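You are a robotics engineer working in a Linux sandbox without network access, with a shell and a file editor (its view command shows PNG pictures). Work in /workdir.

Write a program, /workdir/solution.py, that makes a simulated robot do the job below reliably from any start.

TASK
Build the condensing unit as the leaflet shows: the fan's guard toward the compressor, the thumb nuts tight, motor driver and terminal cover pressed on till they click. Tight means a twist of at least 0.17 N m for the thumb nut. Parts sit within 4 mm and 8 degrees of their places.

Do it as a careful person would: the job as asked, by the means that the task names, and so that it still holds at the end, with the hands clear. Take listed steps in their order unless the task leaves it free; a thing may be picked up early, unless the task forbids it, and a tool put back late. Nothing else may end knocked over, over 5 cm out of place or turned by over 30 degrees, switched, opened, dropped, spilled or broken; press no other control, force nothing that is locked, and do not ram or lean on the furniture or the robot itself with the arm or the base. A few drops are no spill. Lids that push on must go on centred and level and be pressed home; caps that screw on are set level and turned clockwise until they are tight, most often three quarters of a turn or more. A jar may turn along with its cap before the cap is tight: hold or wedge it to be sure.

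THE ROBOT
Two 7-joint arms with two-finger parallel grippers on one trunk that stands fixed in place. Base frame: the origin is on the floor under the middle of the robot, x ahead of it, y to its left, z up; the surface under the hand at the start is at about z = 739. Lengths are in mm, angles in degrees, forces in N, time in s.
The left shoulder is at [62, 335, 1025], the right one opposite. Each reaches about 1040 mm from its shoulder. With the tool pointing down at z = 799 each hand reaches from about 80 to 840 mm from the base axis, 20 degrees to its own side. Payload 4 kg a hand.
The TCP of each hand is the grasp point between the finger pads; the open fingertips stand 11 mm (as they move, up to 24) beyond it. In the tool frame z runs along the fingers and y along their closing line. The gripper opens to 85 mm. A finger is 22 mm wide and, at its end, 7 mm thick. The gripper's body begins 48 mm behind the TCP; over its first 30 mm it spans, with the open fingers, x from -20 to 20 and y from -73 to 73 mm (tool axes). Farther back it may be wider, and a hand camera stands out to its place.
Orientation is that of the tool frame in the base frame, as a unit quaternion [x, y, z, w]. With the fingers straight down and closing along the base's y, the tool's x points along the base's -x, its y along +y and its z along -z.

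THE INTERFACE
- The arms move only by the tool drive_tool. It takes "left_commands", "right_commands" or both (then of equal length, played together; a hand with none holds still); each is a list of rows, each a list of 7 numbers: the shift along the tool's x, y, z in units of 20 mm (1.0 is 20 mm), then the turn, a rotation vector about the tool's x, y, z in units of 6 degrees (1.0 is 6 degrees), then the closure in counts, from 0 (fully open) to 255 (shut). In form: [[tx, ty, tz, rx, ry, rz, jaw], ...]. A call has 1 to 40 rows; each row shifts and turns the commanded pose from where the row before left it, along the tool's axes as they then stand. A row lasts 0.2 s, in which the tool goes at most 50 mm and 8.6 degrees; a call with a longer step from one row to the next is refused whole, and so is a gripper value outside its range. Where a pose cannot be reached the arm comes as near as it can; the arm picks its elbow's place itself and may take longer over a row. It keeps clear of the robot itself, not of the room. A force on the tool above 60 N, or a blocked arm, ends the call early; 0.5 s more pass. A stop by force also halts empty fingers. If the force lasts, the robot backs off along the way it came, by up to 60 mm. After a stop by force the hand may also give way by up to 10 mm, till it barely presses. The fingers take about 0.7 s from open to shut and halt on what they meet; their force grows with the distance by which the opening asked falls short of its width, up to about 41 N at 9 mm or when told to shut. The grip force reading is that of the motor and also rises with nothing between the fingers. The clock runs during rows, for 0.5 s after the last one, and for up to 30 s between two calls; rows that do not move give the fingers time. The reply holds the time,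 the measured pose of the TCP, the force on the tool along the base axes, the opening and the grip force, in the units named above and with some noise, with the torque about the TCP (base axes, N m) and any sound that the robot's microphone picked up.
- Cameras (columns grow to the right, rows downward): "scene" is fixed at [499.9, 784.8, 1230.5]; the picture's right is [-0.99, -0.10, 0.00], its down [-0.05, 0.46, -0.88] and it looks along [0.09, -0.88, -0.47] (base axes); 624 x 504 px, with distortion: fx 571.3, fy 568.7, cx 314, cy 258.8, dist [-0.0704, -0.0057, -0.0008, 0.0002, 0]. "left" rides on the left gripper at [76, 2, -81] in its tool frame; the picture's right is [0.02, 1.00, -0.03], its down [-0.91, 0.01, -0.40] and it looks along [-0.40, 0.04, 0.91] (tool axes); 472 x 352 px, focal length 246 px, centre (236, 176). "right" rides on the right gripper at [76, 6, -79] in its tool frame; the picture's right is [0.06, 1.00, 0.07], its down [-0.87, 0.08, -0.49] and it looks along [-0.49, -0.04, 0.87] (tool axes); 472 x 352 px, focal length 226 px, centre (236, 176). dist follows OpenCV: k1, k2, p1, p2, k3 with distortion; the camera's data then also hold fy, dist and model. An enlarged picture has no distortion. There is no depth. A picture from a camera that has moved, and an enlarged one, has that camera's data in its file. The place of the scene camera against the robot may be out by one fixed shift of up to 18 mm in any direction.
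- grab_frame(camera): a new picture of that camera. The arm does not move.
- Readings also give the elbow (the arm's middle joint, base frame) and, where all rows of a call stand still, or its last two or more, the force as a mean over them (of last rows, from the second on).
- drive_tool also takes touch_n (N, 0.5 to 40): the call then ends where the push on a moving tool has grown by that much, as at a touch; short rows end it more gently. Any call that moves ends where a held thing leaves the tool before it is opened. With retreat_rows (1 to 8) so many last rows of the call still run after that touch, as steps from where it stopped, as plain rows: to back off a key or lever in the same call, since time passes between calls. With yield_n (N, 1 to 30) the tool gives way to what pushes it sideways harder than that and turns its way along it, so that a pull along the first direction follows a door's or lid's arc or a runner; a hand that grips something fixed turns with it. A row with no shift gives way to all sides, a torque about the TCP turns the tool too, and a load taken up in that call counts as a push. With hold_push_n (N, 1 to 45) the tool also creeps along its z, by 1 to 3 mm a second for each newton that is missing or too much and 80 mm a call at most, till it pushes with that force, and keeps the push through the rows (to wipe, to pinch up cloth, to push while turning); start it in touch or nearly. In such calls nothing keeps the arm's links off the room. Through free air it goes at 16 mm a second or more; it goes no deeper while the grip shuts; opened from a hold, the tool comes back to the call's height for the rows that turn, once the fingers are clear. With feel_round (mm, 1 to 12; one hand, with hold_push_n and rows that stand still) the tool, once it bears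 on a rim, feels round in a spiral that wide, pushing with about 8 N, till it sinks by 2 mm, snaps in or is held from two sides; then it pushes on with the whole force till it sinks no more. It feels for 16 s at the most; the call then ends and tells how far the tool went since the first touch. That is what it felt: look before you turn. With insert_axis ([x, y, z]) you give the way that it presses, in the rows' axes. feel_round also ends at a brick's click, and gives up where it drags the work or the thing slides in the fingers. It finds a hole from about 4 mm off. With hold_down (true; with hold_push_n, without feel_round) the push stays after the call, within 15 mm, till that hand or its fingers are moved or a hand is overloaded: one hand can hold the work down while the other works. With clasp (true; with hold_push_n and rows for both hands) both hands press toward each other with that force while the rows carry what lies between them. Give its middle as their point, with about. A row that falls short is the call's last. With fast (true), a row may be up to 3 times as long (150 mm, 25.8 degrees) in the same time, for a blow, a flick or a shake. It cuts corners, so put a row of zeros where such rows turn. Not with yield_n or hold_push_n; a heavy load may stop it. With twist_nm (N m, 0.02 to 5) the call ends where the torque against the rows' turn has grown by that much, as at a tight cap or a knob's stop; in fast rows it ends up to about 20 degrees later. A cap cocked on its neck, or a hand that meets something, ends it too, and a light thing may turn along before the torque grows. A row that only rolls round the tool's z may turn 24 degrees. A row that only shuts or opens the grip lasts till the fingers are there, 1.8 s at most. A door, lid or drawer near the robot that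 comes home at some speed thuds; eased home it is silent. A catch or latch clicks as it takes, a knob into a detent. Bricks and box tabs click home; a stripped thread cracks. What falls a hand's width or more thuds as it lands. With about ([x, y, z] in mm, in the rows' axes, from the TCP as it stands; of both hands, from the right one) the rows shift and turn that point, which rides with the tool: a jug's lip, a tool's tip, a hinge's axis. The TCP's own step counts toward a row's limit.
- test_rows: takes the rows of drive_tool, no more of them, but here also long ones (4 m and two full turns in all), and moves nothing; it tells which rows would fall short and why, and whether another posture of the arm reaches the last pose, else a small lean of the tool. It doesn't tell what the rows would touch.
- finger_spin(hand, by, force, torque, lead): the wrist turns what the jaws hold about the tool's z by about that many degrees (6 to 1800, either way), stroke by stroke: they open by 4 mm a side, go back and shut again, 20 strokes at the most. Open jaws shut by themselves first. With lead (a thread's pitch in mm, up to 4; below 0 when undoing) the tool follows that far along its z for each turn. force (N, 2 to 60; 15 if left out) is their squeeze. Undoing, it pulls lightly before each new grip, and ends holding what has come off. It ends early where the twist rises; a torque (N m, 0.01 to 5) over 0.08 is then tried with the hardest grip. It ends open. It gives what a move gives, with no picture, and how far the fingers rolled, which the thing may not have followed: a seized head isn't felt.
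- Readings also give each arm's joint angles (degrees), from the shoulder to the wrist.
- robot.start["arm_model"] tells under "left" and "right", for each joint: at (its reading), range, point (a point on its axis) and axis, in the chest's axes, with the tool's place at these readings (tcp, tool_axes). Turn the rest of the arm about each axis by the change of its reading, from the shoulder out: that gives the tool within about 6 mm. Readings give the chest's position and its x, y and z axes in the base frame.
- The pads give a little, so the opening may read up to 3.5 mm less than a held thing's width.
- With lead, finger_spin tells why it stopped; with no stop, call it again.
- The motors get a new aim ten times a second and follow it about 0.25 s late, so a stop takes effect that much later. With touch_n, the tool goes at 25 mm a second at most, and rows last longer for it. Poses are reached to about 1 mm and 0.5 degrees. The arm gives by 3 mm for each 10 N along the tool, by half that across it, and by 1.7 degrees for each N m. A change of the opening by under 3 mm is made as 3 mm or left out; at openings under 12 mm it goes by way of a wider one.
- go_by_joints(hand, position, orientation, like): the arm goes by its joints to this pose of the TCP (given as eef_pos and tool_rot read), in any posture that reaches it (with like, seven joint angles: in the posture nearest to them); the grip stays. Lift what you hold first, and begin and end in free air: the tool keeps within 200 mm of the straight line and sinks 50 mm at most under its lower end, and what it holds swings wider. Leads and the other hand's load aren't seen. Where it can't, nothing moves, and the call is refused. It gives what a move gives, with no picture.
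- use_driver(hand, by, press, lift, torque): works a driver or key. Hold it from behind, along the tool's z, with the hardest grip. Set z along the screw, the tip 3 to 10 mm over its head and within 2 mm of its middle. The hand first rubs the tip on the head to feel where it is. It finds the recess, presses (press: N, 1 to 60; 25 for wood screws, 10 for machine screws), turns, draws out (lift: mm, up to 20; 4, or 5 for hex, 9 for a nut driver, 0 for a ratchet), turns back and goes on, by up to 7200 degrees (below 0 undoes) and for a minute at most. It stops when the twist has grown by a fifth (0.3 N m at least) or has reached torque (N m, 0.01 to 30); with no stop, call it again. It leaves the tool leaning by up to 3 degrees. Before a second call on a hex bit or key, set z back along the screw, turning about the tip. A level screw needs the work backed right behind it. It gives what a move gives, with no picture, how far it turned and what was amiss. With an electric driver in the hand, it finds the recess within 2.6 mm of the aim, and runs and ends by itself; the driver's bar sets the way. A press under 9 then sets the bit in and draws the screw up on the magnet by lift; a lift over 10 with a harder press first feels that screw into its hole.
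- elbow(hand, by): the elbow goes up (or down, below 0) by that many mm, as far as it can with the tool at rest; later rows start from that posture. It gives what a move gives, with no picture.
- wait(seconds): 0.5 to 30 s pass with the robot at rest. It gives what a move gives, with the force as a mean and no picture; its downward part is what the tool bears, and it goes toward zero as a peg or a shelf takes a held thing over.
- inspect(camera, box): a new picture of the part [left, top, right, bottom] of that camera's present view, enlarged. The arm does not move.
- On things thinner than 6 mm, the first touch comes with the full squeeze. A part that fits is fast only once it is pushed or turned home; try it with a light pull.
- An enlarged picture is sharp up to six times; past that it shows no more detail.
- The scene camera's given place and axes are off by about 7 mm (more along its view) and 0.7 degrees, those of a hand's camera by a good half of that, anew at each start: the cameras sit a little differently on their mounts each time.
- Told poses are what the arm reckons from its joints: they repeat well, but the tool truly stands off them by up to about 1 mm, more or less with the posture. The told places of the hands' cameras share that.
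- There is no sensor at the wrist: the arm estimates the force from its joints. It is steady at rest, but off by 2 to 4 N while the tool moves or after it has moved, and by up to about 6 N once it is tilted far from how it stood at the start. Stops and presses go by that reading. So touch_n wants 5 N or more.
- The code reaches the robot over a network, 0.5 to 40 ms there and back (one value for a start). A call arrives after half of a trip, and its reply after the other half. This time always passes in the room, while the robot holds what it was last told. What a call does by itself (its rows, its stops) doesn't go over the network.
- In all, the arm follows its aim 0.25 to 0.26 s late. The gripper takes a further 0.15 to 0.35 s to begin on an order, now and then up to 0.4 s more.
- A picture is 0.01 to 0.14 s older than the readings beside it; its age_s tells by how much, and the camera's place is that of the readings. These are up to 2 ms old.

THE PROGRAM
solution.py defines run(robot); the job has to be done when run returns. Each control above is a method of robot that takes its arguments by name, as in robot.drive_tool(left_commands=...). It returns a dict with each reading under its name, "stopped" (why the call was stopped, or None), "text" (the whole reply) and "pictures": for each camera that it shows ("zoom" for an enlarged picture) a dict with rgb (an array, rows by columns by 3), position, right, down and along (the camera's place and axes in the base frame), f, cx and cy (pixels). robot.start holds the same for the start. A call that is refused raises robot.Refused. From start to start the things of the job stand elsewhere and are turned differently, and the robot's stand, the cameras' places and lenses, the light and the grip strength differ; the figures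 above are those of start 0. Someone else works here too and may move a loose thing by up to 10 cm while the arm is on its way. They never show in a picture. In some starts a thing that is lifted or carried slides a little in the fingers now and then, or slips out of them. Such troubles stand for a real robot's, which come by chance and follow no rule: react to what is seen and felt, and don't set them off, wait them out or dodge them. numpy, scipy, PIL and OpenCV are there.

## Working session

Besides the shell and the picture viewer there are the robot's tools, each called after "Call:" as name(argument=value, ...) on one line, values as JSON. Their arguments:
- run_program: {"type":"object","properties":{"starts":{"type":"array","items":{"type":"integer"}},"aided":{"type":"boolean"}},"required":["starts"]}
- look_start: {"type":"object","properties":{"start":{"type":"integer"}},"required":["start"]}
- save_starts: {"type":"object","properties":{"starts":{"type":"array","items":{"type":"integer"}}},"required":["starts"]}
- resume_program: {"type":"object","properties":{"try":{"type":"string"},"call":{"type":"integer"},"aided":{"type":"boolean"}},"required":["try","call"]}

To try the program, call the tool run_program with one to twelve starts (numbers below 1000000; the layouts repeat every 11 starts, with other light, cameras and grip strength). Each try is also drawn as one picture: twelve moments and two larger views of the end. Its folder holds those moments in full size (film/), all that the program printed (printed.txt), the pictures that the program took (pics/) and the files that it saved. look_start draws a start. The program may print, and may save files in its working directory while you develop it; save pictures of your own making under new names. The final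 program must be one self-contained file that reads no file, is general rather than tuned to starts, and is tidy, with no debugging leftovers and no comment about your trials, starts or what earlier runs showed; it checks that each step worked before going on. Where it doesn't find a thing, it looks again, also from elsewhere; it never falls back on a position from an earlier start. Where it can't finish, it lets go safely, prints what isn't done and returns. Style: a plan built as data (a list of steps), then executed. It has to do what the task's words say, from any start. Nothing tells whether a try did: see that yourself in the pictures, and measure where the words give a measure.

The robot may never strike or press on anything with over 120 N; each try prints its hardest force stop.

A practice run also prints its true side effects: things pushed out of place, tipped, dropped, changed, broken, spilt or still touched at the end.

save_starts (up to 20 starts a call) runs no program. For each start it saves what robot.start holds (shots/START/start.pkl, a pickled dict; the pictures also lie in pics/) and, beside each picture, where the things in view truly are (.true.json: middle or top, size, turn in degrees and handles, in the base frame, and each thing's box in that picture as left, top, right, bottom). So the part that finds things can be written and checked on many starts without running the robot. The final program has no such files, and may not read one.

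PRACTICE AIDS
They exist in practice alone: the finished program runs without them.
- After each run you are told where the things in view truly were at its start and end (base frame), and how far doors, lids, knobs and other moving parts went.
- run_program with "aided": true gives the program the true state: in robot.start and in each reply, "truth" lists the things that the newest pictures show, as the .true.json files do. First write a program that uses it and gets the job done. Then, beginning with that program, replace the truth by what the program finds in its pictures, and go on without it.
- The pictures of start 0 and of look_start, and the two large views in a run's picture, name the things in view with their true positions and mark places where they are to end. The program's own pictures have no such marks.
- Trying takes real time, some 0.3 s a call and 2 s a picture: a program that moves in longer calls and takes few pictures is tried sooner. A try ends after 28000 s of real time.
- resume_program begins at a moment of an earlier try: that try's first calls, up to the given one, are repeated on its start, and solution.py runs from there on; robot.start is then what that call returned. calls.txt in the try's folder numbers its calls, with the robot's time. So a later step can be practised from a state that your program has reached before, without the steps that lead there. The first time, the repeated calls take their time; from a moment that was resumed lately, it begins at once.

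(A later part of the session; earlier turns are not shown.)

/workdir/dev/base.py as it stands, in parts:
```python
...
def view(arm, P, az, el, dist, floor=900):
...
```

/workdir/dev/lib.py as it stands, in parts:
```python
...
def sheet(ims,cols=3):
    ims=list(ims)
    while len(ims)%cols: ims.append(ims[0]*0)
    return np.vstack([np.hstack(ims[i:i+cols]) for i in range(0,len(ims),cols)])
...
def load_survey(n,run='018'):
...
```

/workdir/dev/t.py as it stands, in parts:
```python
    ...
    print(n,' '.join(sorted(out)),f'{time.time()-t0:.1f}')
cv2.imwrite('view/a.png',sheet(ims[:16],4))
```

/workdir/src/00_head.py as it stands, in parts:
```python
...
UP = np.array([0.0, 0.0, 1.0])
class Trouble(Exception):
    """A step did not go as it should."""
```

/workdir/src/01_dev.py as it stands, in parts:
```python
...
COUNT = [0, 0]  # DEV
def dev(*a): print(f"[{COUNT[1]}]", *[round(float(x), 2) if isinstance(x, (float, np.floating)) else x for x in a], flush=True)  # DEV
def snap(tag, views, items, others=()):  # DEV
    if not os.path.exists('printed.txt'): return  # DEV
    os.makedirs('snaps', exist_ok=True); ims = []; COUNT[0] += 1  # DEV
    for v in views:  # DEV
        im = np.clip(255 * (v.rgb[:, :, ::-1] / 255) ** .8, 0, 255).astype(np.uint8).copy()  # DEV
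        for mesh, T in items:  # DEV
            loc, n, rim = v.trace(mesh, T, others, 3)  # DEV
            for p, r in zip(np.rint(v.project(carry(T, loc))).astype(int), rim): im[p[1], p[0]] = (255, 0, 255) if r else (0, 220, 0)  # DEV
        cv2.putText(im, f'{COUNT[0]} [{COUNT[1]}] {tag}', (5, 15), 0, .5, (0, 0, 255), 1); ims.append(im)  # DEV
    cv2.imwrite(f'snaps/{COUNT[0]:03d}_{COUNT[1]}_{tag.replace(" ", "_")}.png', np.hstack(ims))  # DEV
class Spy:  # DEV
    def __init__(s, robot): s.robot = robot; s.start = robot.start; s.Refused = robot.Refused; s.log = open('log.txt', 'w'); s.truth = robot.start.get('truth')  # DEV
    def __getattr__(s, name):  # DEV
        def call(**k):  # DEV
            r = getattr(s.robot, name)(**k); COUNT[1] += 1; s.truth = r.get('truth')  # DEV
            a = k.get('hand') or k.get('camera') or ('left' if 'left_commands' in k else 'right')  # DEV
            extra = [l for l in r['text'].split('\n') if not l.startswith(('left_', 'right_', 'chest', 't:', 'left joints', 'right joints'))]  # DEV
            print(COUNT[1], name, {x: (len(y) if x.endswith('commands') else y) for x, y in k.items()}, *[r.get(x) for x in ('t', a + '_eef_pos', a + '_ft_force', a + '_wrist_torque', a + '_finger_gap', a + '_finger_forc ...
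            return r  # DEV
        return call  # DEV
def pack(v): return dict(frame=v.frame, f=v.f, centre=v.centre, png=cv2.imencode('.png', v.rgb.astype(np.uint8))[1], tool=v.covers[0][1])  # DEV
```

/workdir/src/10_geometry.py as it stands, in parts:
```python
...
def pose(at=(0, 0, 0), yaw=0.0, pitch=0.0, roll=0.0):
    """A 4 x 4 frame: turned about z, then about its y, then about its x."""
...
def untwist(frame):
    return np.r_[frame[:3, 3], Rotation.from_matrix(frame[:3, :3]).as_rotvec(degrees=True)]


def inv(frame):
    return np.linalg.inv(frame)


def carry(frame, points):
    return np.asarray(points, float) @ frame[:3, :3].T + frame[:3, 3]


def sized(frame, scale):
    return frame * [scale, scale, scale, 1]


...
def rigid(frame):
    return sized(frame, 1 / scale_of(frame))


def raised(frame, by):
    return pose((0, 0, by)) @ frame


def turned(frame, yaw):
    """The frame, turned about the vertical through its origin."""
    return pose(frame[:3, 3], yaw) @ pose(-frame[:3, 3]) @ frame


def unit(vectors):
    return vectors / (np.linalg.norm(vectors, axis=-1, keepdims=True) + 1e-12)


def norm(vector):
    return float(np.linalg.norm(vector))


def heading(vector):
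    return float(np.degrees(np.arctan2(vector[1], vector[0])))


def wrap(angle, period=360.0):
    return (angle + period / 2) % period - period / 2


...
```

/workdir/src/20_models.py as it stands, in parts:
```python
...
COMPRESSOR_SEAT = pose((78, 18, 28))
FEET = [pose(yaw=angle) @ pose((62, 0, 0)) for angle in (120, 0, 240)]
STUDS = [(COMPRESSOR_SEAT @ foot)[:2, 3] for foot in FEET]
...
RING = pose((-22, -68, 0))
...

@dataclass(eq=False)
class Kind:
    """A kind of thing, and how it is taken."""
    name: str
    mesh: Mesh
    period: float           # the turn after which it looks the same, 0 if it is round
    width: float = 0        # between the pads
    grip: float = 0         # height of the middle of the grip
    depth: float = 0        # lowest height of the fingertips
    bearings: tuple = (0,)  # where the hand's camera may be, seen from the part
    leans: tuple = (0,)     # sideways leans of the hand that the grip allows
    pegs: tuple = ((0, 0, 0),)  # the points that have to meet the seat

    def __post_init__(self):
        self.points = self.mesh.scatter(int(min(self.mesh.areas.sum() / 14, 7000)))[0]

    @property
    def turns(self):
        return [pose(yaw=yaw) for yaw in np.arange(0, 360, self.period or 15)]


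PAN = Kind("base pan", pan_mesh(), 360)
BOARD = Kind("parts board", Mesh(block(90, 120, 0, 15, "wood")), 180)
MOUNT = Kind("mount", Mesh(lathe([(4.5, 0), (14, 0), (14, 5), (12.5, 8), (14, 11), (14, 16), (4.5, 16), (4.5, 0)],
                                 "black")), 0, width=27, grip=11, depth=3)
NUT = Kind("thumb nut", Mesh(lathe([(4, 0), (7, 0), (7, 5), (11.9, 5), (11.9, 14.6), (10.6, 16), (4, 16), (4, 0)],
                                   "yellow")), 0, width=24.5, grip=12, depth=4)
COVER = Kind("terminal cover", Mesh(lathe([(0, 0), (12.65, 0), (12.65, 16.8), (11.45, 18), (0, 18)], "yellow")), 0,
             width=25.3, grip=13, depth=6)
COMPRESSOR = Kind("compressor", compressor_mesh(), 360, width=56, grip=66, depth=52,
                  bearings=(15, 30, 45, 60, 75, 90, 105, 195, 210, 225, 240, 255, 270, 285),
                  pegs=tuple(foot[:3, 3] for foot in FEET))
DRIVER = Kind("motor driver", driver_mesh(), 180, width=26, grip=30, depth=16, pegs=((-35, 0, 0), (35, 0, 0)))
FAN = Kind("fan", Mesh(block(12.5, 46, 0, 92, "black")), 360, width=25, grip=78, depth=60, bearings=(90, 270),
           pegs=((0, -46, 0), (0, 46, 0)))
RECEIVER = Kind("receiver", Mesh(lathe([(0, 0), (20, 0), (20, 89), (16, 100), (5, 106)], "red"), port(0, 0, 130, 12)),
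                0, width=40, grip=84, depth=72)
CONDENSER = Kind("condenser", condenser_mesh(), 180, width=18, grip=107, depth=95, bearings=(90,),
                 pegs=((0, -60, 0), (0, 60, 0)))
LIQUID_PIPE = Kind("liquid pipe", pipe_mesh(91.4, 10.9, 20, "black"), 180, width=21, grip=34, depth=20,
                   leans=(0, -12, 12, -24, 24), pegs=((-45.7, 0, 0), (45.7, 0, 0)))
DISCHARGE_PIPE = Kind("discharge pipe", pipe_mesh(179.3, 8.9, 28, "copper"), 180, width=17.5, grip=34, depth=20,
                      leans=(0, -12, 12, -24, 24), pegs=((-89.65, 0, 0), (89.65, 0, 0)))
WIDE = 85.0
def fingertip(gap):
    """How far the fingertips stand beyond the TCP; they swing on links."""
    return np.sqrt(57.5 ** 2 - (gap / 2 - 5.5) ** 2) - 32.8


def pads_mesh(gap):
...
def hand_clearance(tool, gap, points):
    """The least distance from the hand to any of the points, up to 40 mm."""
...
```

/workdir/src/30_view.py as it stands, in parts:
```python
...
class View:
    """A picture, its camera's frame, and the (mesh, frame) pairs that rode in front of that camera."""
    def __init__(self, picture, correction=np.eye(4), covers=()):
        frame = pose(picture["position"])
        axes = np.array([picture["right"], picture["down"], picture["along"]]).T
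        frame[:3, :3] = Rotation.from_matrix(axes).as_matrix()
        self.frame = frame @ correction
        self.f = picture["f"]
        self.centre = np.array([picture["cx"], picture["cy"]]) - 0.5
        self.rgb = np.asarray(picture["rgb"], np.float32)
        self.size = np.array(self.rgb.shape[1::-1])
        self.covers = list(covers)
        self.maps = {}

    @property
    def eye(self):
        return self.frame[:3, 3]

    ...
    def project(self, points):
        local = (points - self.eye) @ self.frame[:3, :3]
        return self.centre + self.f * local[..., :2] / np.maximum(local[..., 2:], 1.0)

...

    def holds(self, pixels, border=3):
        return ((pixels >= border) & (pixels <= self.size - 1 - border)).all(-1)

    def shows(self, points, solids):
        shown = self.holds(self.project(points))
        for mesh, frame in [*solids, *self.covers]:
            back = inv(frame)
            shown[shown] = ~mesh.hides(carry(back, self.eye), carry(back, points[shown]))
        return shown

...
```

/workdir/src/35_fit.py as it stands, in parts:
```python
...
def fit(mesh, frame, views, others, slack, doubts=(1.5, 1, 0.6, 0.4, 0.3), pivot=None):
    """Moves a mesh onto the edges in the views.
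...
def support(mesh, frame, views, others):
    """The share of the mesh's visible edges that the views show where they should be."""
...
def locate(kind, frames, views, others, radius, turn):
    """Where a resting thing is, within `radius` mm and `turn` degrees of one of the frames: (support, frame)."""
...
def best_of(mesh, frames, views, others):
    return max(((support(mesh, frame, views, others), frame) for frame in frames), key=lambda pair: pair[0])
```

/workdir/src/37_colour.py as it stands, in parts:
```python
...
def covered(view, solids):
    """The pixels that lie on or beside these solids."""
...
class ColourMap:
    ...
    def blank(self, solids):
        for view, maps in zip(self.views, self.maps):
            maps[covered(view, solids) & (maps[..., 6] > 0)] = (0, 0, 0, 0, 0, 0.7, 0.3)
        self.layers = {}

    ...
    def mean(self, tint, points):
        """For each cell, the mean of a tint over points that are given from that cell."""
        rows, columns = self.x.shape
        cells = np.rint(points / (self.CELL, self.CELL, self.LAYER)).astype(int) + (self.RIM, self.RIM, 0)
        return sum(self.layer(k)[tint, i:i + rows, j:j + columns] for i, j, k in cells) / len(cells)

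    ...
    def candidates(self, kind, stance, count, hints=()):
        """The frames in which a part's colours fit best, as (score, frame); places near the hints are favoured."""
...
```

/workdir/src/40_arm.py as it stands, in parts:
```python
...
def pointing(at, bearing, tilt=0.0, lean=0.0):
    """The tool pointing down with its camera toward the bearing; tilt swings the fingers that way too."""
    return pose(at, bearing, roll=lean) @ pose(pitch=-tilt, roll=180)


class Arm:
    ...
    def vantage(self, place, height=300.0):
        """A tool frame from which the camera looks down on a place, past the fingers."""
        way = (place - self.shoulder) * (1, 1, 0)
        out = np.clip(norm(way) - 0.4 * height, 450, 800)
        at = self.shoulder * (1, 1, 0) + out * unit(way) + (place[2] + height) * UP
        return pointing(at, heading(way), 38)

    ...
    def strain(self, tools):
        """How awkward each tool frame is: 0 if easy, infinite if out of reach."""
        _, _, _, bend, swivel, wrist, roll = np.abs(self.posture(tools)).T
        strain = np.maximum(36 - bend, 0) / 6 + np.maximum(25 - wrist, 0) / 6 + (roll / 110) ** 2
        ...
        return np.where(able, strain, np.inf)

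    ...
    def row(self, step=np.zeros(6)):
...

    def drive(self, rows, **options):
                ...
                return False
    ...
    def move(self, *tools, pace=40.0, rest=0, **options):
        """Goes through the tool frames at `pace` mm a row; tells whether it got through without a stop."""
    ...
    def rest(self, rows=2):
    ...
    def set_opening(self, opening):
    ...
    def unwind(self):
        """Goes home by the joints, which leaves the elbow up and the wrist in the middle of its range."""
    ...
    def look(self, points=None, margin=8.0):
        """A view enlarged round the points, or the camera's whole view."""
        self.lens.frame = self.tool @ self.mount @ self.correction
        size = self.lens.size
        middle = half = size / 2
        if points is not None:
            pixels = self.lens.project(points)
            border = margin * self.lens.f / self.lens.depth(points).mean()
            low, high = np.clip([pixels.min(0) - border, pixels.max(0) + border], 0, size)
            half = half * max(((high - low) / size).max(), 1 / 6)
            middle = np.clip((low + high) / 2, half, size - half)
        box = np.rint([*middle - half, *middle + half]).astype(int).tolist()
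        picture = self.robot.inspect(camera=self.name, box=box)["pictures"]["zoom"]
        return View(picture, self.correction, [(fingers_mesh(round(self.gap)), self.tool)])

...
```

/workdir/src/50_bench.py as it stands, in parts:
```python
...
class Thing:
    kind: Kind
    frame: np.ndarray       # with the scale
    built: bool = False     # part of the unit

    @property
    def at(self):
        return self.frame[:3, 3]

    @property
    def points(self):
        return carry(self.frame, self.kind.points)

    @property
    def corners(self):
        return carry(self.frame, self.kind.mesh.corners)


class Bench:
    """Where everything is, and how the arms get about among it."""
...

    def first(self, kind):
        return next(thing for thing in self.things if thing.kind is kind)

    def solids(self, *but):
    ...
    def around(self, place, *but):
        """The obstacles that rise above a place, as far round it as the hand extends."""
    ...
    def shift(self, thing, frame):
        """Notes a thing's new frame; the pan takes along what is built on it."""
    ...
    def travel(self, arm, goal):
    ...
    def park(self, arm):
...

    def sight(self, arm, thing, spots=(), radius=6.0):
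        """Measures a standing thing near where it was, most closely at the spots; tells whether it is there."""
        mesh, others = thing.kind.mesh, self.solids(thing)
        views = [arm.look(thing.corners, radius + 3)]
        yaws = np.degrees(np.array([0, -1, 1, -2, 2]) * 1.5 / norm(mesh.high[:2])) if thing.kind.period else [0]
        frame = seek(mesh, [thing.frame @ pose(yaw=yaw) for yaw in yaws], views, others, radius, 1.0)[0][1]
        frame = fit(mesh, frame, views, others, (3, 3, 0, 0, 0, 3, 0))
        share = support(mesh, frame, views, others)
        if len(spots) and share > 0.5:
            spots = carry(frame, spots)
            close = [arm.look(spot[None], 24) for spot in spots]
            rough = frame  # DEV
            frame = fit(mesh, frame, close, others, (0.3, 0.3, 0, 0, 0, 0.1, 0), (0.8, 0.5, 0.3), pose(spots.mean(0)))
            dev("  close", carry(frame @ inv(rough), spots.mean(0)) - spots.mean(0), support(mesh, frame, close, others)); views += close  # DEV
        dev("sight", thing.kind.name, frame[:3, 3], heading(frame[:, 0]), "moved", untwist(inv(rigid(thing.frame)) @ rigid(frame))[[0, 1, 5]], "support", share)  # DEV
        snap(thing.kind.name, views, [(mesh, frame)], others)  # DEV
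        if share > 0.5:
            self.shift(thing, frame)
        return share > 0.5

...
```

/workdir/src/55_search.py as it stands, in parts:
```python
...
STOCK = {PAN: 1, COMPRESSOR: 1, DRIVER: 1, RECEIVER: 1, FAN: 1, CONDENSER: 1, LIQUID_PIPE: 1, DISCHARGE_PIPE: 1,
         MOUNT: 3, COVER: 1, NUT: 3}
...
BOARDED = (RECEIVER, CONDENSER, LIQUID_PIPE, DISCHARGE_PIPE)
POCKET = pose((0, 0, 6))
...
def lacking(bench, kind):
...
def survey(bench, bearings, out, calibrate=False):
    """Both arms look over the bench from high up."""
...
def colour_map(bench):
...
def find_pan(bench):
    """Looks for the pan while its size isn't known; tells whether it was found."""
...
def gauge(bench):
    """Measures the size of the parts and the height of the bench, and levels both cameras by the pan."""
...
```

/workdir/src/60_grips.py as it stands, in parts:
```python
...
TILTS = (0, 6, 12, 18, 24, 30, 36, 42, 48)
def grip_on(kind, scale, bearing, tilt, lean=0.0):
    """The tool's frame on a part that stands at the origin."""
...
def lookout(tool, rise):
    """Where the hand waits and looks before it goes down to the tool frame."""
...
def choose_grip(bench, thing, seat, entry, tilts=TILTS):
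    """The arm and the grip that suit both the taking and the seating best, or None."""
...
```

```bash
cd /workdir && python3 - <<'E'
s=open('src/50_bench.py').read()
a=s.index('    def sight(self')
s=s[:a]+'''    def overlook(self, place, height=300.0, slack=130.0):
        """Brings the nearer arm's camera over a place, unless it is there already; gives that arm."""
        arm = min(self.arms, key=lambda arm: norm(arm.shoulder - place))
        goal = arm.vantage(place, height)
        if norm(untwist(inv(arm.tool) @ goal) * (1, 1, 1, 4, 4, 4)) > slack:
            self.travel(arm, goal)
        return arm

    def sight(self, arm, thing):
        """Measures a resting thing near where it was; tells whether it is there."""
        views, others = [arm.look(thing.corners, 9)], self.solids(thing)
        share, frame = locate(thing.kind, [thing.frame], views, others, 7, 2)
        dev("sight", thing.kind.name, frame[:3, 3], heading(frame[:, 0]), "moved", untwist(inv(rigid(thing.frame)) @ rigid(frame))[[0, 1, 5]], "support", share)  # DEV
        snap(thing.kind.name, views, [(thing.kind.mesh, frame)], others, thing.frame)  # DEV
        if share > PROOF:
            self.shift(thing, frame)
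        return share > PROOF

    def sight_load(self, arm):
        """Measures how a thing lies in the fingers; tells whether it is there."""
        thing = arm.load
        mesh, others = thing.kind.mesh, self.solids(thing)
        views = [arm.look(thing.corners, 3)]
        pivot = arm.tool @ pose((0, 0, fingertip(arm.gap) - 8))
        frame = fit(mesh, thing.frame, views, others, (2, 0.5, 0.15, 0.5, 1.5, 1.5, 0), pivot=pivot)
        share = support(mesh, frame, views, others)
        dev("in hand", thing.kind.name, untwist(inv(pivot) @ frame @ inv(thing.frame) @ pivot), "support", share)  # DEV
        snap("held " + thing.kind.name, views, [(mesh, frame)], others, thing.frame)  # DEV
        if share > PROOF:
            thing.frame = frame
            arm.take(thing)
        return share > PROOF
'''
s=s.replace('''@dataclass(eq=False)
class Thing''','''PROOF = 0.55    # the share of a thing's edges that has to show


@dataclass(eq=False)
class Thing''').replace('''    def first(self, kind):
        return next(thing for thing in self.things if thing.kind is kind)
''','''    def all(self, kind):
        return [thing for thing in self.things if thing.kind is kind]

    def first(self, kind):
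        if not self.all(kind):
            raise Trouble(f"the {kind.name} was not found")
        return self.all(kind)[0]
''')
open('src/50_bench.py','w').write(s)
s=open('src/01_dev.py').read()
s=s.replace("def snap(tag, views, items, others=()):","def snap(tag, views, items, others=(), seed=None):")
s=s.replace("class Spy:","""    names = {id(k.mesh): n for n, k in globals().items() if isinstance(k, Kind)}  # DEV
    pickle.dump(dict(views=[pack(v) for v in views], items=[(names.get(id(m)), T) for m, T in items], others=[(names.get(id(m)), T) for m, T in others], seed=seed), open(f'snaps/{COUNT[0]:03d}.pkl', 'wb'))  # DEV
class Spy:""")
s=s.replace("tool=v.covers[0][1])","tool=v.covers[0][1], gap=v.gap)")
s=s.replace('''for x in a], flush=True)''','''for x in a], flush=True, file=open('dev.txt', 'a') if os.path.exists('log.txt') else None)''')
open('src/01_dev.py','w').write(s)
s=open('src/40_arm.py').read()
s=s.replace('''        return View(picture, self.correction, [(fingers''','''        View.last = round(self.gap)  # DEV
        return View(picture, self.correction, [(fingers''')
open('src/40_arm.py','w').write(s)
s=open('src/30_view.py').read()
s=s.replace('''        self.maps = {}
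''','''        self.maps = {}
        self.gap = getattr(View, "last", 85)  # DEV
''',1)
open('src/30_view.py','w').write(s)
s=open('src/20_models.py').read()
s=s.replace('''    bearings: tuple = (0,)''','''    squeeze: float = 12     # how far under the width the jaws are told to go
    bearings: tuple = (0,)''').replace("width=27, grip=11, depth=3)","width=27, grip=11, depth=3, squeeze=5)")
open('src/20_models.py','w').write(s)
E
cat >> src/55_search.py <<'E'


def ring_contrast(view, frame, others):
    """How clearly the bright rings of the guard show on the side of the fan that its x points to."""
    radii, angles = np.meshgrid((12, 21, 30, 39), np.radians(np.r_[-60:60:4, 120:240:4]))
    inner, ring, outer = (carry(frame, np.c_[np.full(r.size, 13.5), (r * np.cos(angles)).ravel(),
                                             46 + (r * np.sin(angles)).ravel()]) for r in (radii - 3, radii, radii + 3))
    shown = view.shows(ring, [(FAN.mesh, frame), *others])
    ratio = (view.brightness(ring) + 20) / (np.maximum(view.brightness(inner), view.brightness(outer)) + 20)
    return (ratio[shown] > 1.15).sum() / (shown.sum() + 20)


def find_guard(bench, fan):
    """Looks at both sides of the fan and turns its frame so that x points to the guard."""
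    frames = [fan.frame, fan.frame @ pose(yaw=180)]
    views = [bench.overlook(fan.at + 150 * frame[:3, 0], 240, 40).look(fan.corners) for frame in frames]
    contrasts = [ring_contrast(view, frame, bench.solids(fan)) for view, frame in zip(views, frames)]
    dev("guard", np.array(contrasts)); snap("guard", views, [(FAN.mesh, fan.frame)], bench.solids(fan))  # DEV
    fan.frame = frames[np.argmax(contrasts)]


def find_board(bench, condenser):
    """The board that the condenser stands in."""
    frame = condenser.frame @ inv(POCKET)
    views = [bench.overlook(condenser.at).look(carry(frame, BOARD.mesh.corners), 15)]
    share, frame = locate(BOARD, [frame], views, bench.solids(), 16, 2)
    dev("board", share)  # DEV
    if share > 0.4:
        bench.things.append(Thing(BOARD, frame))


def confirm(bench, kind, frame):
    """Takes a closer look where a part may be, and notes what is there; tells whether it noted something."""
    views = [bench.overlook(frame[:3, 3]).look(carry(frame, kind.mesh.corners), 20)]
    frames = [turned(frame, yaw) for yaw in {PAN: (0, 180), COMPRESSOR: (0, 120, 240)}.get(kind, [0])]
    share, frame, kind = max(((*locate(rival, frames, views, bench.solids(), 20, 18), rival)
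                              for rival in (SMALL if kind in SMALL else [kind])), key=lambda found: found[0])
    dev("confirm", kind.name, frame[:3, 3], heading(frame[:, 0]), share); snap("find " + kind.name, views, [(kind.mesh, frame)], bench.solids(), frames[0])  # DEV
    if share < 0.62 or not lacking(bench, kind):
        return False
    thing = Thing(kind, frame)
    bench.things.append(thing)
    if kind is FAN:
        find_guard(bench, thing)
    if kind is CONDENSER and not bench.all(BOARD):
        find_board(bench, thing)
    return True


def search(bench):
    """Looks for all that is lacking, where the arms' views show its colours."""
    colours = colour_map(bench)
    for kind in STOCK:
        if lacking(bench, kind):
            colours.blank(bench.solids())
            stance = sized(np.eye(4), bench.scale) @ (POCKET if kind in BOARDED else np.eye(4))
            hints = [thing.at for thing in bench.things if {kind, thing.kind} <= {BOARD, *BOARDED} and not thing.built]
            for _, frame in colours.candidates(kind, stance, 4 + 2 * lacking(bench, kind), hints):
                if lacking(bench, kind) and all(norm(frame[:3, 3] - thing.at) > 18 for thing in bench.things):
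                    confirm(bench, kind, frame)


def prepare(bench):
    """Finds the pan, the measures and the parts."""
    for arm in bench.arms:
        arm.unwind()
    survey(bench, (45, 10, -25), 500, calibrate=True)
    if not find_pan(bench):
        survey(bench, (60, 30, 0, -30), 640)
        find_pan(bench)
    gauge(bench)
    search(bench)


def take_stock(bench, place):
    """Checks the things round a place, and looks for what is lacking: first there, then all over the bench."""
    for thing in sorted(bench.things, key=lambda thing: thing.at[1]):
        if not thing.built and norm(thing.at - place) < 250 and not bench.sight(bench.overlook(thing.at), thing):
            bench.things.remove(thing)
    for arm in bench.arms:
        arm.views = []
    for offset in ((-80, -110, 0), (80, 0, 0), (-80, 110, 0)):
        arm = bench.overlook(place * (1, 1, 0) + bench.level * UP + offset, slack=40)
        arm.views.append(arm.look())
    search(bench)
    if any(lacking(bench, kind) for kind in STOCK):
        survey(bench, (55, 30, 5, -25), 600)
        search(bench)
E
cat > src/70_skills.py <<'E'


# ---------------------------------------------------------------- taking and seating

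def seat_frame(bench, kind, seat):
    """The frame that brings a part's pegs to the seat's points, as its hosts were last seen."""
    points = np.array([carry(bench.first(host).frame, point) for host, point in seat])
    pegs = np.array(kind.pegs, float)
    here, there = ((p - p.mean(0)) @ (1, 1j, 0) for p in (pegs, points))
    yaw = np.degrees(np.angle(np.vdot(here, there)))
    return sized(pose(points.mean(0), yaw), bench.scale) @ pose(-pegs.mean(0))


def close_on(bench, arm, tool, kind):
    """Goes down round a thing and shuts the fingers on it."""
    width = kind.width * bench.scale
    arm.opening = min(width + 16, WIDE)
    arm.move(raised(tool, 25), rest=2)
    if any(arm.move(tool, touch_n=8) or norm(arm.tool[:3, 3] - tool[:3, 3]) < 2 for _ in range(2)):
        arm.set_opening(width - kind.squeeze)
        dev("gripped", arm.gap - width, arm.reply[arm.name + "_finger_force"], untwist(inv(tool) @ arm.tool), arm.force)  # DEV
        if abs(arm.gap - width) < 4.5:
            return
    withdraw(arm)
    raise Trouble(f"the fingers did not get hold of the {kind.name}")


def withdraw(arm):
    """Lets go and draws the hand back to where it sees what it held."""
    arm.load = None
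    arm.set_opening(max(arm.opening, arm.gap + 10))
    arm.move(raised(arm.tool, 25), lookout(arm.tool, 25), pace=15, rest=2)


def pick(bench, thing, grip):
    arm = grip.arm
    arm.opening = WIDE
    bench.travel(arm, lookout(rigid(thing.frame) @ grip.take, 20))
    if not bench.sight(arm, thing):
        raise Trouble(f"the {thing.kind.name} is not where it was")
    close_on(bench, arm, rigid(thing.frame) @ grip.take, thing.kind)
    arm.take(thing)
    arm.move(raised(arm.tool, 25), pace=10, rest=2)
    if not bench.sight_load(arm):
        raise Trouble(f"the {thing.kind.name} did not come up with the hand")


def put(bench, grip, seat, entry):
    """Carries the load to its seat, lowers it in by touch and lets go."""
    arm, thing = grip.arm, grip.arm.load

    def goal(rise=0.0):
        return raised(seat_frame(bench, thing.kind, seat) @ grip.turn @ inv(arm.hold), rise)

    bench.travel(arm, lookout(goal(), entry + 8))
    for aside in ((0, 0), (0, 0), (1.2, 0), (-1.2, 0), (0, 1.2), (0, -1.2)):
        if not bench.sight_load(arm):
            raise Trouble(f"the {thing.kind.name} slipped in the fingers")
        for host in dict(seat):
            if not bench.sight(arm, bench.first(host)):
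                raise Trouble(f"the {host.name} is not where it was")
        aim = pose((*aside, 0)) @ goal()
        arm.move(raised(aim, entry + 8), pace=20)
        arm.move(raised(aim, entry + 3), raised(aim, -2), pace=4, touch_n=7)
        dev("  down", arm.reply["stopped"], arm.tool[:3, 3] - aim[:3, 3], arm.force)  # DEV
        if arm.tool[2, 3] - aim[2, 3] > 1.5:
            arm.move(raised(aim, -3), pace=4, touch_n=10)
            dev("  down", arm.reply["stopped"], arm.tool[:3, 3] - aim[:3, 3], arm.force)  # DEV
        if arm.tool[2, 3] - aim[2, 3] < min(entry / 2, 3):
            thing.frame = seat_frame(bench, thing.kind, seat)
            return withdraw(arm)
        arm.move(goal(entry + 8), lookout(goal(), entry + 8), pace=15, rest=2)
    raise Trouble(f"the {thing.kind.name} does not go into its seat")


def install(bench, kind, seat, entry):
    """Takes a part of this kind and sets it on its seat, which it enters by `entry` mm."""
    frame = seat_frame(bench, kind, seat)
    loose = [thing for thing in bench.all(kind) if not thing.built]
    if not loose:
        raise Trouble(f"no {kind.name} was found")
    thing = min(loose, key=lambda thing: norm(thing.at - frame[:3, 3]))
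    grip = choose_grip(bench, thing, frame, entry)
    if not grip:
        raise Trouble(f"no grip takes the {kind.name} to its seat")
    pick(bench, thing, grip)
    grip.arm.clicked = False
    put(bench, grip, seat, entry * bench.scale)
    thing.clicked = grip.arm.clicked
    if not bench.sight(grip.arm, thing) or norm(thing.at - seat_frame(bench, kind, seat)[:3, 3]) > 3:
        raise Trouble(f"the {kind.name} is not in its seat")
    thing.built = True


def press_home(bench, kind):
    """Presses on a seated part with the shut fingertips until it clicks."""
    thing = bench.first(kind)
    grip = choose_grip(bench, thing, thing.frame, 25)
    if not grip:
        raise Trouble(f"the {kind.name} is out of reach")
    arm = grip.arm
    bench.travel(arm, lookout(rigid(thing.frame) @ grip.take, 25))
    if not bench.sight(arm, thing):
        raise Trouble(f"the {kind.name} is not where it was")
    arm.set_opening(0)
    tips = carry(arm.tool, pads_mesh(0).quads.reshape(-1, 3))
    tip = tips[tips[:, 2] < tips[:, 2].min() + 0.5].mean(0)
    touch = pose(carry(thing.frame, kind.mesh.high * UP) - tip) @ arm.tool
    arm.move(raised(touch, 12), raised(touch, 4), pace=15)
    arm.clicked = thing.clicked
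    for preload, force in ((0, 25), (0, 40), (6, 40)):
        if preload:
            arm.move(raised(touch, -preload), pace=3)
        arm.move(raised(touch, -50), pace=3, touch_n=force)
        dev("  press", force, arm.clicked, arm.reply["stopped"], arm.tool[:3, 3] - touch[:3, 3], arm.force)  # DEV
        arm.move(raised(touch, 4), pace=5)
        if arm.clicked:
            break
    arm.move(raised(touch, 25), pace=15)
    if not arm.clicked:
        raise Trouble(f"the {kind.name} did not click")


# ---------------------------------------------------------------- the thumb nuts

PITCH = 1.25
RIB = 15.0      # the angle from one rib of a nut to the next
CUP = Kind("pan's cup", PAN.mesh, 0, width=47.6, grip=24, depth=15)


def best_stroke(bench, pan, foot, spare=0.0):
    """The longest roll round a stud, with the camera away from the compressor: (angle, arm, first bearing)."""
    frame = pan @ COMPRESSOR_SEAT @ foot
    bearings = heading(frame[:, 0]) + np.arange(-30, 31)
    best = 0.0, None, 0.0
    for arm in sorted(bench.arms, key=lambda arm: norm(arm.shoulder - frame[:3, 3])):
        at = frame[:3, 3] + 35 * UP + spare * unit((frame[:3, 3] - arm.shoulder) * (1, 1, 0))
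        able = bearings[np.isfinite(arm.strain([pointing(at, bearing) for bearing in bearings]))]
        for run in np.split(able, np.flatnonzero(np.diff(able) > 1.5) + 1):
            angle = ((len(run) - 1) / RIB - 0.5) // 1 * RIB + RIB / 2
            if angle > best[0]:
                best = angle, arm, run.mean() + angle / 2
    return best


def draw_near(bench):
    """Slides the pan over the bench, if that is needed for a hand to stand upright over each stud."""
    pan = bench.first(PAN)
    if all(best_stroke(bench, pan.frame, foot, 3)[0] > 30 for foot in FEET):
        return
    moves = [(x, y, yaw) for x in range(-200, 101, 15) for y in range(-195, 196, 15) for yaw in (0, -10, 10, -20, 20)]
    loose = [thing for thing in bench.things if thing is not pan and not thing.built]
    best = np.inf, None, []
    for x, y, yaw in sorted(moves, key=lambda move: norm(np.multiply(move, (1, 1, 4)))):
        cost = norm((x, y, 4 * yaw))
        way = [pose((t * x, t * y, 0)) @ turned(pan.frame, t * yaw) for t in np.linspace(0.2, 1, 5)]
        if cost < best[0] and all(best_stroke(bench, way[-1], foot, 15)[0] > 30 for foot in FEET):
            hit = [thing for thing in loose if any(
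                (np.abs(carry(inv(frame), thing.points[::4])[:, :2]) < PAN.mesh.high[:2] + 8).all(1).any() for frame in way)]
            cost += sum(100 if thing.kind in (*SMALL, DRIVER, FAN) else np.inf for thing in hit)
            if cost < best[0]:
                best = cost, way, hit
                note = x, y, yaw, [thing.kind.name for thing in hit]  # DEV
    if best[1] is None:
        raise Trouble("there is no room to draw the pan within reach")
    dev("draw near", note)  # DEV
    for thing in best[2]:
        set_aside(bench, thing, best[1])
    drag(bench, best[1][-1])


def drag(bench, frame):
    """Takes the pan by the receiver's cup and slides it to the frame."""
    pan = bench.first(PAN)
    options = []
    for arm, bearing, tilt in itertools.product(bench.arms, range(0, 360, 15), TILTS[:6]):
        take = grip_on(CUP, bench.scale, bearing, tilt)
        tools = np.array([rigid(end @ RING) @ take for end in (pan.frame, frame)])
        options.append((tilt / 8 + arm.strain([tools, raised(tools, 25)]).max(), arm, take, tools[0]))
    points = bench.around(carry(pan.frame @ RING, (0, 0, 32)))
    for cost, arm, take, tool in sorted(options, key=lambda option: option[0]):
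        if np.isfinite(cost) and hand_clearance(tool, CUP.width + 20, points) > 8:
            arm.opening = WIDE
            bench.travel(arm, lookout(tool, 25))
            if not bench.sight(arm, pan):
                raise Trouble("the base pan is not where it was")
            close_on(bench, arm, rigid(pan.frame @ RING) @ take, CUP)
            hold = inv(arm.tool) @ pan.frame
            arm.move(frame @ inv(hold), pace=6)
            moved = arm.tool @ hold
            bench.shift(pan, sized(pose((*moved[:2, 3], bench.level), heading(moved[:, 0])), bench.scale))
            withdraw(arm)
            if not bench.sight(arm, pan):
                raise Trouble("the base pan did not follow the hand")
            return
    raise Trouble("the base pan is out of reach")


def read_nut(bench, arm, nut):
    """Measures how high a nut stands on its stud; gives the angle at which its ribs stand."""
    views, others = [arm.look(nut.corners, 4)], bench.solids(nut)
    frames = [fit(NUT.mesh, raised(nut.frame, rise), views, others, (0.01, 0.7, 2, 0, 0, 0, 0), (1, 0.5, 0.3),
                  pose(nut.at, heading(arm.tool[:, 0]))) for rise in (1, -1)]
    share, frame = best_of(NUT.mesh, frames, views, others)
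    snap("turn", views, [(NUT.mesh, frame)], others, nut.frame)  # DEV
    if share < PROOF:
        raise Trouble("the thumb nut is not seen on its stud")
    nut.frame = frame
    angles = np.radians(np.arange(360))
    ring = views[0].brightness(carry(frame, np.c_[11.9 * np.cos(angles), 11.9 * np.sin(angles), np.full(360, 14.6)]))
    wave = np.log(ring + 20) @ np.exp(1j * angles * 360 / RIB)
    dev("   nut", nut.at, share, abs(wave))  # DEV
    return np.degrees(np.angle(wave)) * RIB / 360


def tighten(bench, foot):
    """Turns a nut down stroke by stroke, until the fingers slip round it and its ribs stand still."""
    draw_near(bench)
    pan = bench.first(PAN)
    stud = carry(pan.frame @ COMPRESSOR_SEAT @ foot, (0, 0, 4))
    nut = min(bench.all(NUT), key=lambda thing: norm(thing.at - stud))
    angle, arm, bearing = best_stroke(bench, pan.frame, foot)
    width = NUT.width * bench.scale

    def tool():
        return pose(nut.at) @ grip_on(NUT, bench.scale, bearing, 0)

    def roll(by):
        count = int(angle // 20) + 1
        return [arm.row(np.r_[0, 0, 0, 0, 0, by / count])] * count

    arm.opening = width - 8.5
    stroke = [arm.row(), *roll(angle), arm.row()]
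    arm.opening = width + 9
    stroke += [arm.row(), *roll(-angle), arm.row()]
    bench.travel(arm, raised(tool(), 30))
    if not bench.sight(arm, nut):
        raise Trouble("the thumb nut is not on its stud")
    ribs, still = None, 0
    for _ in range(45):
        if not arm.move(tool(), pace=10, rest=2):
            break
        before, ribs = ribs, read_nut(bench, arm, nut)
        height = nut.at[2] - stud[2]
        count = int(np.clip(height / PITCH * 360 / angle, 1, 4))
        still = still + 1 if before is not None and abs(wrap(ribs - before, RIB)) < 2.5 else 0
        dev("  tighten", arm.name, angle, height, ribs, still, arm.tool[:3, 3] - tool()[:3, 3])  # DEV
        if still >= 2:
            break
        if not arm.drive(stroke * count, twist_nm=0.5):
            dev("  ", arm.reply["stopped"])  # DEV
            arm.rest()
        ribs = ribs if count == 1 else None
    arm.move(raised(arm.tool, 30), pace=15)
    if still < 2:
        raise Trouble("the thumb nut does not come tight")


def set_aside(bench, thing, way):
    raise Trouble("set aside")
E
cat > src/80_plan.py <<'E'


# ---------------------------------------------------------------- the plan

def on(host, *points):
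    """Points of a seat, in the frame of the part that bears them."""
    return [(host, point) for point in points]


PLAN = [
    ("find the base pan and the parts", prepare),
    *[(f"set mount {k + 1}", install, MOUNT, on(PAN, (*stud, 12)), 31) for k, stud in enumerate(STUDS)],
    ("set the compressor", install, COMPRESSOR, on(PAN, *[(*stud, 28) for stud in STUDS]), 15),
    ("bring the studs within reach", draw_near),
    *[(f"set thumb nut {k + 1}", install, NUT, on(PAN, (*stud, 39.5)), 4) for k, stud in enumerate(STUDS)],
    *[(f"tighten thumb nut {k + 1}", tighten, foot) for k, foot in enumerate(FEET)],
    ("set the motor driver", install, DRIVER, on(PAN, (77, -76, 12), (147, -76, 12)), 8),
    ("press the motor driver home", press_home, DRIVER),
    ("set the terminal cover", install, COVER, on(COMPRESSOR, (11, -6, 83)), 9),
    ("press the terminal cover home", press_home, COVER),
    ("set the fan", install, FAN, on(PAN, (-75, -26, 12), (-75, 66, 12)), 18),
    ("set the receiver", install, RECEIVER, on(PAN, (-22, -68, 12)), 20),
    ("set the condenser", install, CONDENSER, on(PAN, (-109, -40, 12), (-109, 80, 12)), 20),
    ("set the liquid pipe", install, LIQUID_PIPE, on(CONDENSER, (0, -60, 120)) + on(RECEIVER, (0, 0, 120)), 10),
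    ("set the discharge pipe", install, DISCHARGE_PIPE, on(CONDENSER, (0, 60, 120)) + on(COMPRESSOR, (-16, 8, 104)), 10),
]
ATTEMPTS = 1


def run(robot):
    robot = Spy(robot)  # DEV
    bench = Bench(robot)
    todo = list(PLAN)
    todo = resume(bench, todo)  # DEV
    while todo:
        name, action, *arguments = todo[0]
        checkpoint(bench, todo)  # DEV
        try:
            action(bench, *arguments)
        except (Trouble, robot.Refused) as trouble:
            print(f"{name}: {trouble}")
            return
        todo.pop(0)
    for arm in bench.arms:
        bench.park(arm)
    print("The condensing unit is built.")
E
cat >> src/01_dev.py <<'E'
STATE = None; T0 = time.time()  # DEV
def checkpoint(bench, todo):  # DEV
    dev('==', todo[0][0], round(time.time() - T0)); names = {id(k): n for n, k in globals().items() if isinstance(k, Kind)}  # DEV
    os.makedirs('states', exist_ok=True); pickle.dump((todo[0][0], bench.level, bench.scale, [(names[id(t.kind)], t.frame, t.built, t.clicked) for t in bench.things], [(a.correction, a.opening) for a in bench.arms]), open(f'states/{COUNT[1]}.pkl', 'wb'))  # DEV
def resume(bench, todo):  # DEV
    if STATE is None: return todo  # DEV
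    name, bench.level, bench.scale, things, arms = STATE  # DEV
    bench.things = [Thing(globals()[n], *rest) for n, *rest in things]  # DEV
    for a, (c, o) in zip(bench.arms, arms): a.correction, a.opening = c, o  # DEV
    return todo[[s[0] for s in todo].index(name):]  # DEV
E
python3 - <<'E'
s=open('/workdir/src/30_view.py').read()
s=s.replace('''    def holds(self''','''    def brightness(self, points):
        pixels = self.project(points)[None].astype(np.float32)
        return cv2.remap(self.rgb, pixels, None, cv2.INTER_LINEAR)[0].mean(1)

    def holds(self''')
open('/workdir/src/30_view.py','w').write(s)
s=open('/workdir/src/50_bench.py').read()
s=s.replace('''# part of the unit
''','''# part of the unit
    clicked: bool = False
''')
open('/workdir/src/50_bench.py','w').write(s)
E
cat > dev/st.py <<'E'
import sys,glob,base64
f=glob.glob(f'/workdir/runs/{sys.argv[1]}/states/{sys.argv[2]}.pkl')[0]
open('/workdir/dev/state.py','w').write(f"import base64\nSTATE = pickle.loads(base64.b64decode({base64.b64encode(open(f,'rb').read())!r}))\nCOUNT[1] = {sys.argv[2]}\n")
E
cat > dev/t2.py <<'E'
exec(open('dev/lib.py').read())
def drag(bench,frame): bench.shift(bench.first(PAN),frame)
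def set_aside(*a): pass
out=[]
def dev(*a): out.append(a[-1])
for n in range(11):
    b,wide,zoom=load_survey(n); t0=time.time(); out=[]
    for name,action,*args in PLAN[1:]:
        if action is install:
            kind,seat,entry=args; frame=seat_frame(b,kind,seat)
            t=min([t for t in b.all(kind) if not t.built],key=lambda t:norm(t.at-frame[:3,3]))
            choose_grip(b,t,frame,entry); t.frame=frame; t.built=True
            o=out.pop(); out.append(kind.name.split()[-1][:4]+':'+(f'{o[0][0]}{o[1]}'+(f'/{o[2]}' if o[2] else '')+f'({o[4]+o[5]:.0f})' if o else 'NONE'))
        elif action is draw_near: t1=time.time(); draw_near(b); out.append(round(time.time()-t1,1))
        elif action is tighten: a=best_stroke(b,b.first(PAN).frame,args[0]); out.append(f'{a[1].name[0]}{a[0]}')
    print(n,*out,round(time.time()-t0))
E
python3 dev/t2.py
```

```text
0 moun:r18(1) moun:r6(0) moun:r0(0) comp:r12(0) (-65, -15, -10, []) 0.7 nut:r0(2) nut:r0(1) nut:r6(0) r52.5 r52.5 r52.5 driv:r0(4) cove:r0(3) fan:l12(0) rece:l6(0) cond:l24(7) pipe:l0(3) pipe:l0/24(9) 1
1 moun:l18(0) moun:r12(0) moun:l6(1) comp:r36(1) (-50, 30, -10, []) 0.6 nut:l0(4) nut:r12(0) nut:l24(0) l52.5 l52.5 l52.5 driv:r30(6) cove:r12(3) fan:l12(0) rece:l0(0) cond:l18(7) pipe:l0(1) pipe:l12(2) 1
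2 moun:r24(1) moun:r12(0) moun:r6(0) comp:r18(0) (-95, -45, -10, []) 1.5 nut:r0(2) nut:r0(1) nut:r6(1) r52.5 r52.5 r52.5 driv:r6(3) cove:r0(3) fan:l24(0) rece:l0(0) cond:l6(8) pipe:l0(1) pipe:l12/12(8) 2
3 moun:l6(1) moun:r12(2) moun:r6(1) comp:r24(0) (-35, 0, 0, []) 0.3 nut:l0(4) nut:r6(0) nut:l6(0) l52.5 l52.5 r52.5 driv:r42(6) cove:r12(3) fan:l0(0) rece:l0(0) cond:l0(8) pipe:l0(2) pipe:l0(2) 1
4 moun:l30(1) moun:r12(2) moun:r6(0) comp:r18(0) (-125, 0, -10, ['thumb nut']) 8.7 nut:NONE nut:r0(1) nut:l12(0) r52.5 r52.5 r52.5 driv:r0(4) cove:r0(2) fan:l0(0) rece:l6(1) cond:l0(7) pipe:l0(1) pipe:l0(3) 10
5 moun:r18(0) moun:r6(0) moun:r0(0) comp:r12(0) (-65, -30, -10, []) 0.8 nut:r0(4) nut:r0(1) nut:r6(1) r52.5 r52.5 r52.5 driv:r0(3) cove:r0(2) fan:l18(0) rece:l6(0) cond:l18(6) pipe:l0(1) pipe:l0/-24(9) 1
6 moun:r12(0) moun:r0(0) moun:r0(0) comp:r6(0) (-35, -15, 0, []) 0.3 nut:r0(4) nut:r0(1) nut:r6(1) r52.5 r52.5 r52.5 driv:r0(3) cove:r0(2) fan:l12(1) rece:l6(1) cond:l18(6) pipe:l0(3) pipe:l0/24(8) 1
7 moun:l18(0) moun:r18(0) moun:r12(0) comp:r24(0) (-95, -15, 0, []) 1.1 nut:l18(2) nut:r0(1) nut:l0(0) l52.5 r52.5 r52.5 driv:r12(4) cove:r6(2) fan:l0(0) rece:l0(0) cond:l0(6) pipe:l0(1) pipe:l0(1) 2
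8 moun:r18(1) moun:r6(0) moun:r0(1) comp:r12(0) (-80, 0, -10, []) 0.9 nut:r0(1) nut:r6(1) nut:r0(1) r52.5 r52.5 r52.5 driv:r0(4) cove:r0(3) fan:l12(0) rece:l0(0) cond:l0(8) pipe:l0(1) pipe:l0/12(5) 2
9 moun:l0(0) moun:l0(0) moun:l0(0) comp:l6(0) 0.0 nut:l12(1) nut:l0(0) nut:l6(0) l52.5 l52.5 l37.5 driv:NONE cove:l0(2) fan:l0(0) rece:l0(0) cond:l0(8) pipe:l0(1) pipe:l0(1) 0
10 moun:r6(0) moun:r0(0) moun:r0(0) comp:r0(0) (-20, 0, 0, []) 0.3 nut:r0(4) nut:r0(1) nut:r0(1) r52.5 r52.5 r52.5 driv:r0(2) cove:r0(2) fan:l30(1) rece:l18(0) cond:l30(7) pipe:r24(2) pipe:r42/24(11) 1
```

```bash
cd /workdir && cat > dev/t3.py <<'E'
exec(open('dev/lib.py').read())
ims=[]
for n in range(11):
    b,wide,zoom=load_survey(n)
    im=np.full((420,900,3),255,np.uint8)
    px=lambda P:np.rint(np.c_[450-P[:,1]/2,(1100-P[:,0])/2]).astype(int)
    X,Y=np.meshgrid(1100-2*np.arange(420),900-2*np.arange(900),indexing='ij'); P=np.dstack([X,Y,X*0+b.level]); best=np.zeros(X.shape)
    for v in wide:
        q=v.project(P).astype('f4'); ok=cv2.remap((~covered(v,v.covers)).astype('f4'),q,None,1); w=ok*unit(v.eye-P)[...,2]
        c=cv2.remap(v.rgb,q,None,1)[:,:,::-1]; im[w>best]=c[w>best]; best=np.maximum(best,w)
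    for t in b.things:
        cv2.polylines(im,[cv2.convexHull(px(t.points))],True,(255,0,255))
    for a in b.arms: cv2.circle(im,tuple(px(a.shoulder[None])[0].tolist()),355,(0,0,255))
    cv2.putText(im,str(n),(5,20),0,.7,(0,0,255),2); ims.append(cv2.resize(im,None,fx=.72,fy=.72,interpolation=cv2.INTER_AREA))
    if n==9: print([(t.kind.name,t.at[:2],round(heading(t.frame[:,0]))) for t in b.things])
cv2.imwrite('view/a.png',sheet(ims,3))
E
python3 dev/t3.py
```

```text
[('mount', array([484., 213.]), -57), ('mount', array([588., 276.]), -17), ('mount', array([544., 156.]), -70), ('compressor', array([775.18, 354.55]), -60), ('fan', array([393., 640.]), -45), ('condenser', array([385., 845.]), 127), ('receiver', array([477., 836.]), -141), ('discharge pipe', array([346., 896.]), -143), ('liquid pipe', array([380., 758.]), -143), ('thumb nut', array([695., 234.]), -38), ('thumb nut', array([605., 189.]), -88), ('thumb nut', array([606.,  99.]), -54), ('terminal cover', array([652.,  52.]), -37), ('motor driver', array([883., 279.]), 27), ('base pan', array([523., 436.]), -13), ('parts board', array([387., 841.]), -53)]
```

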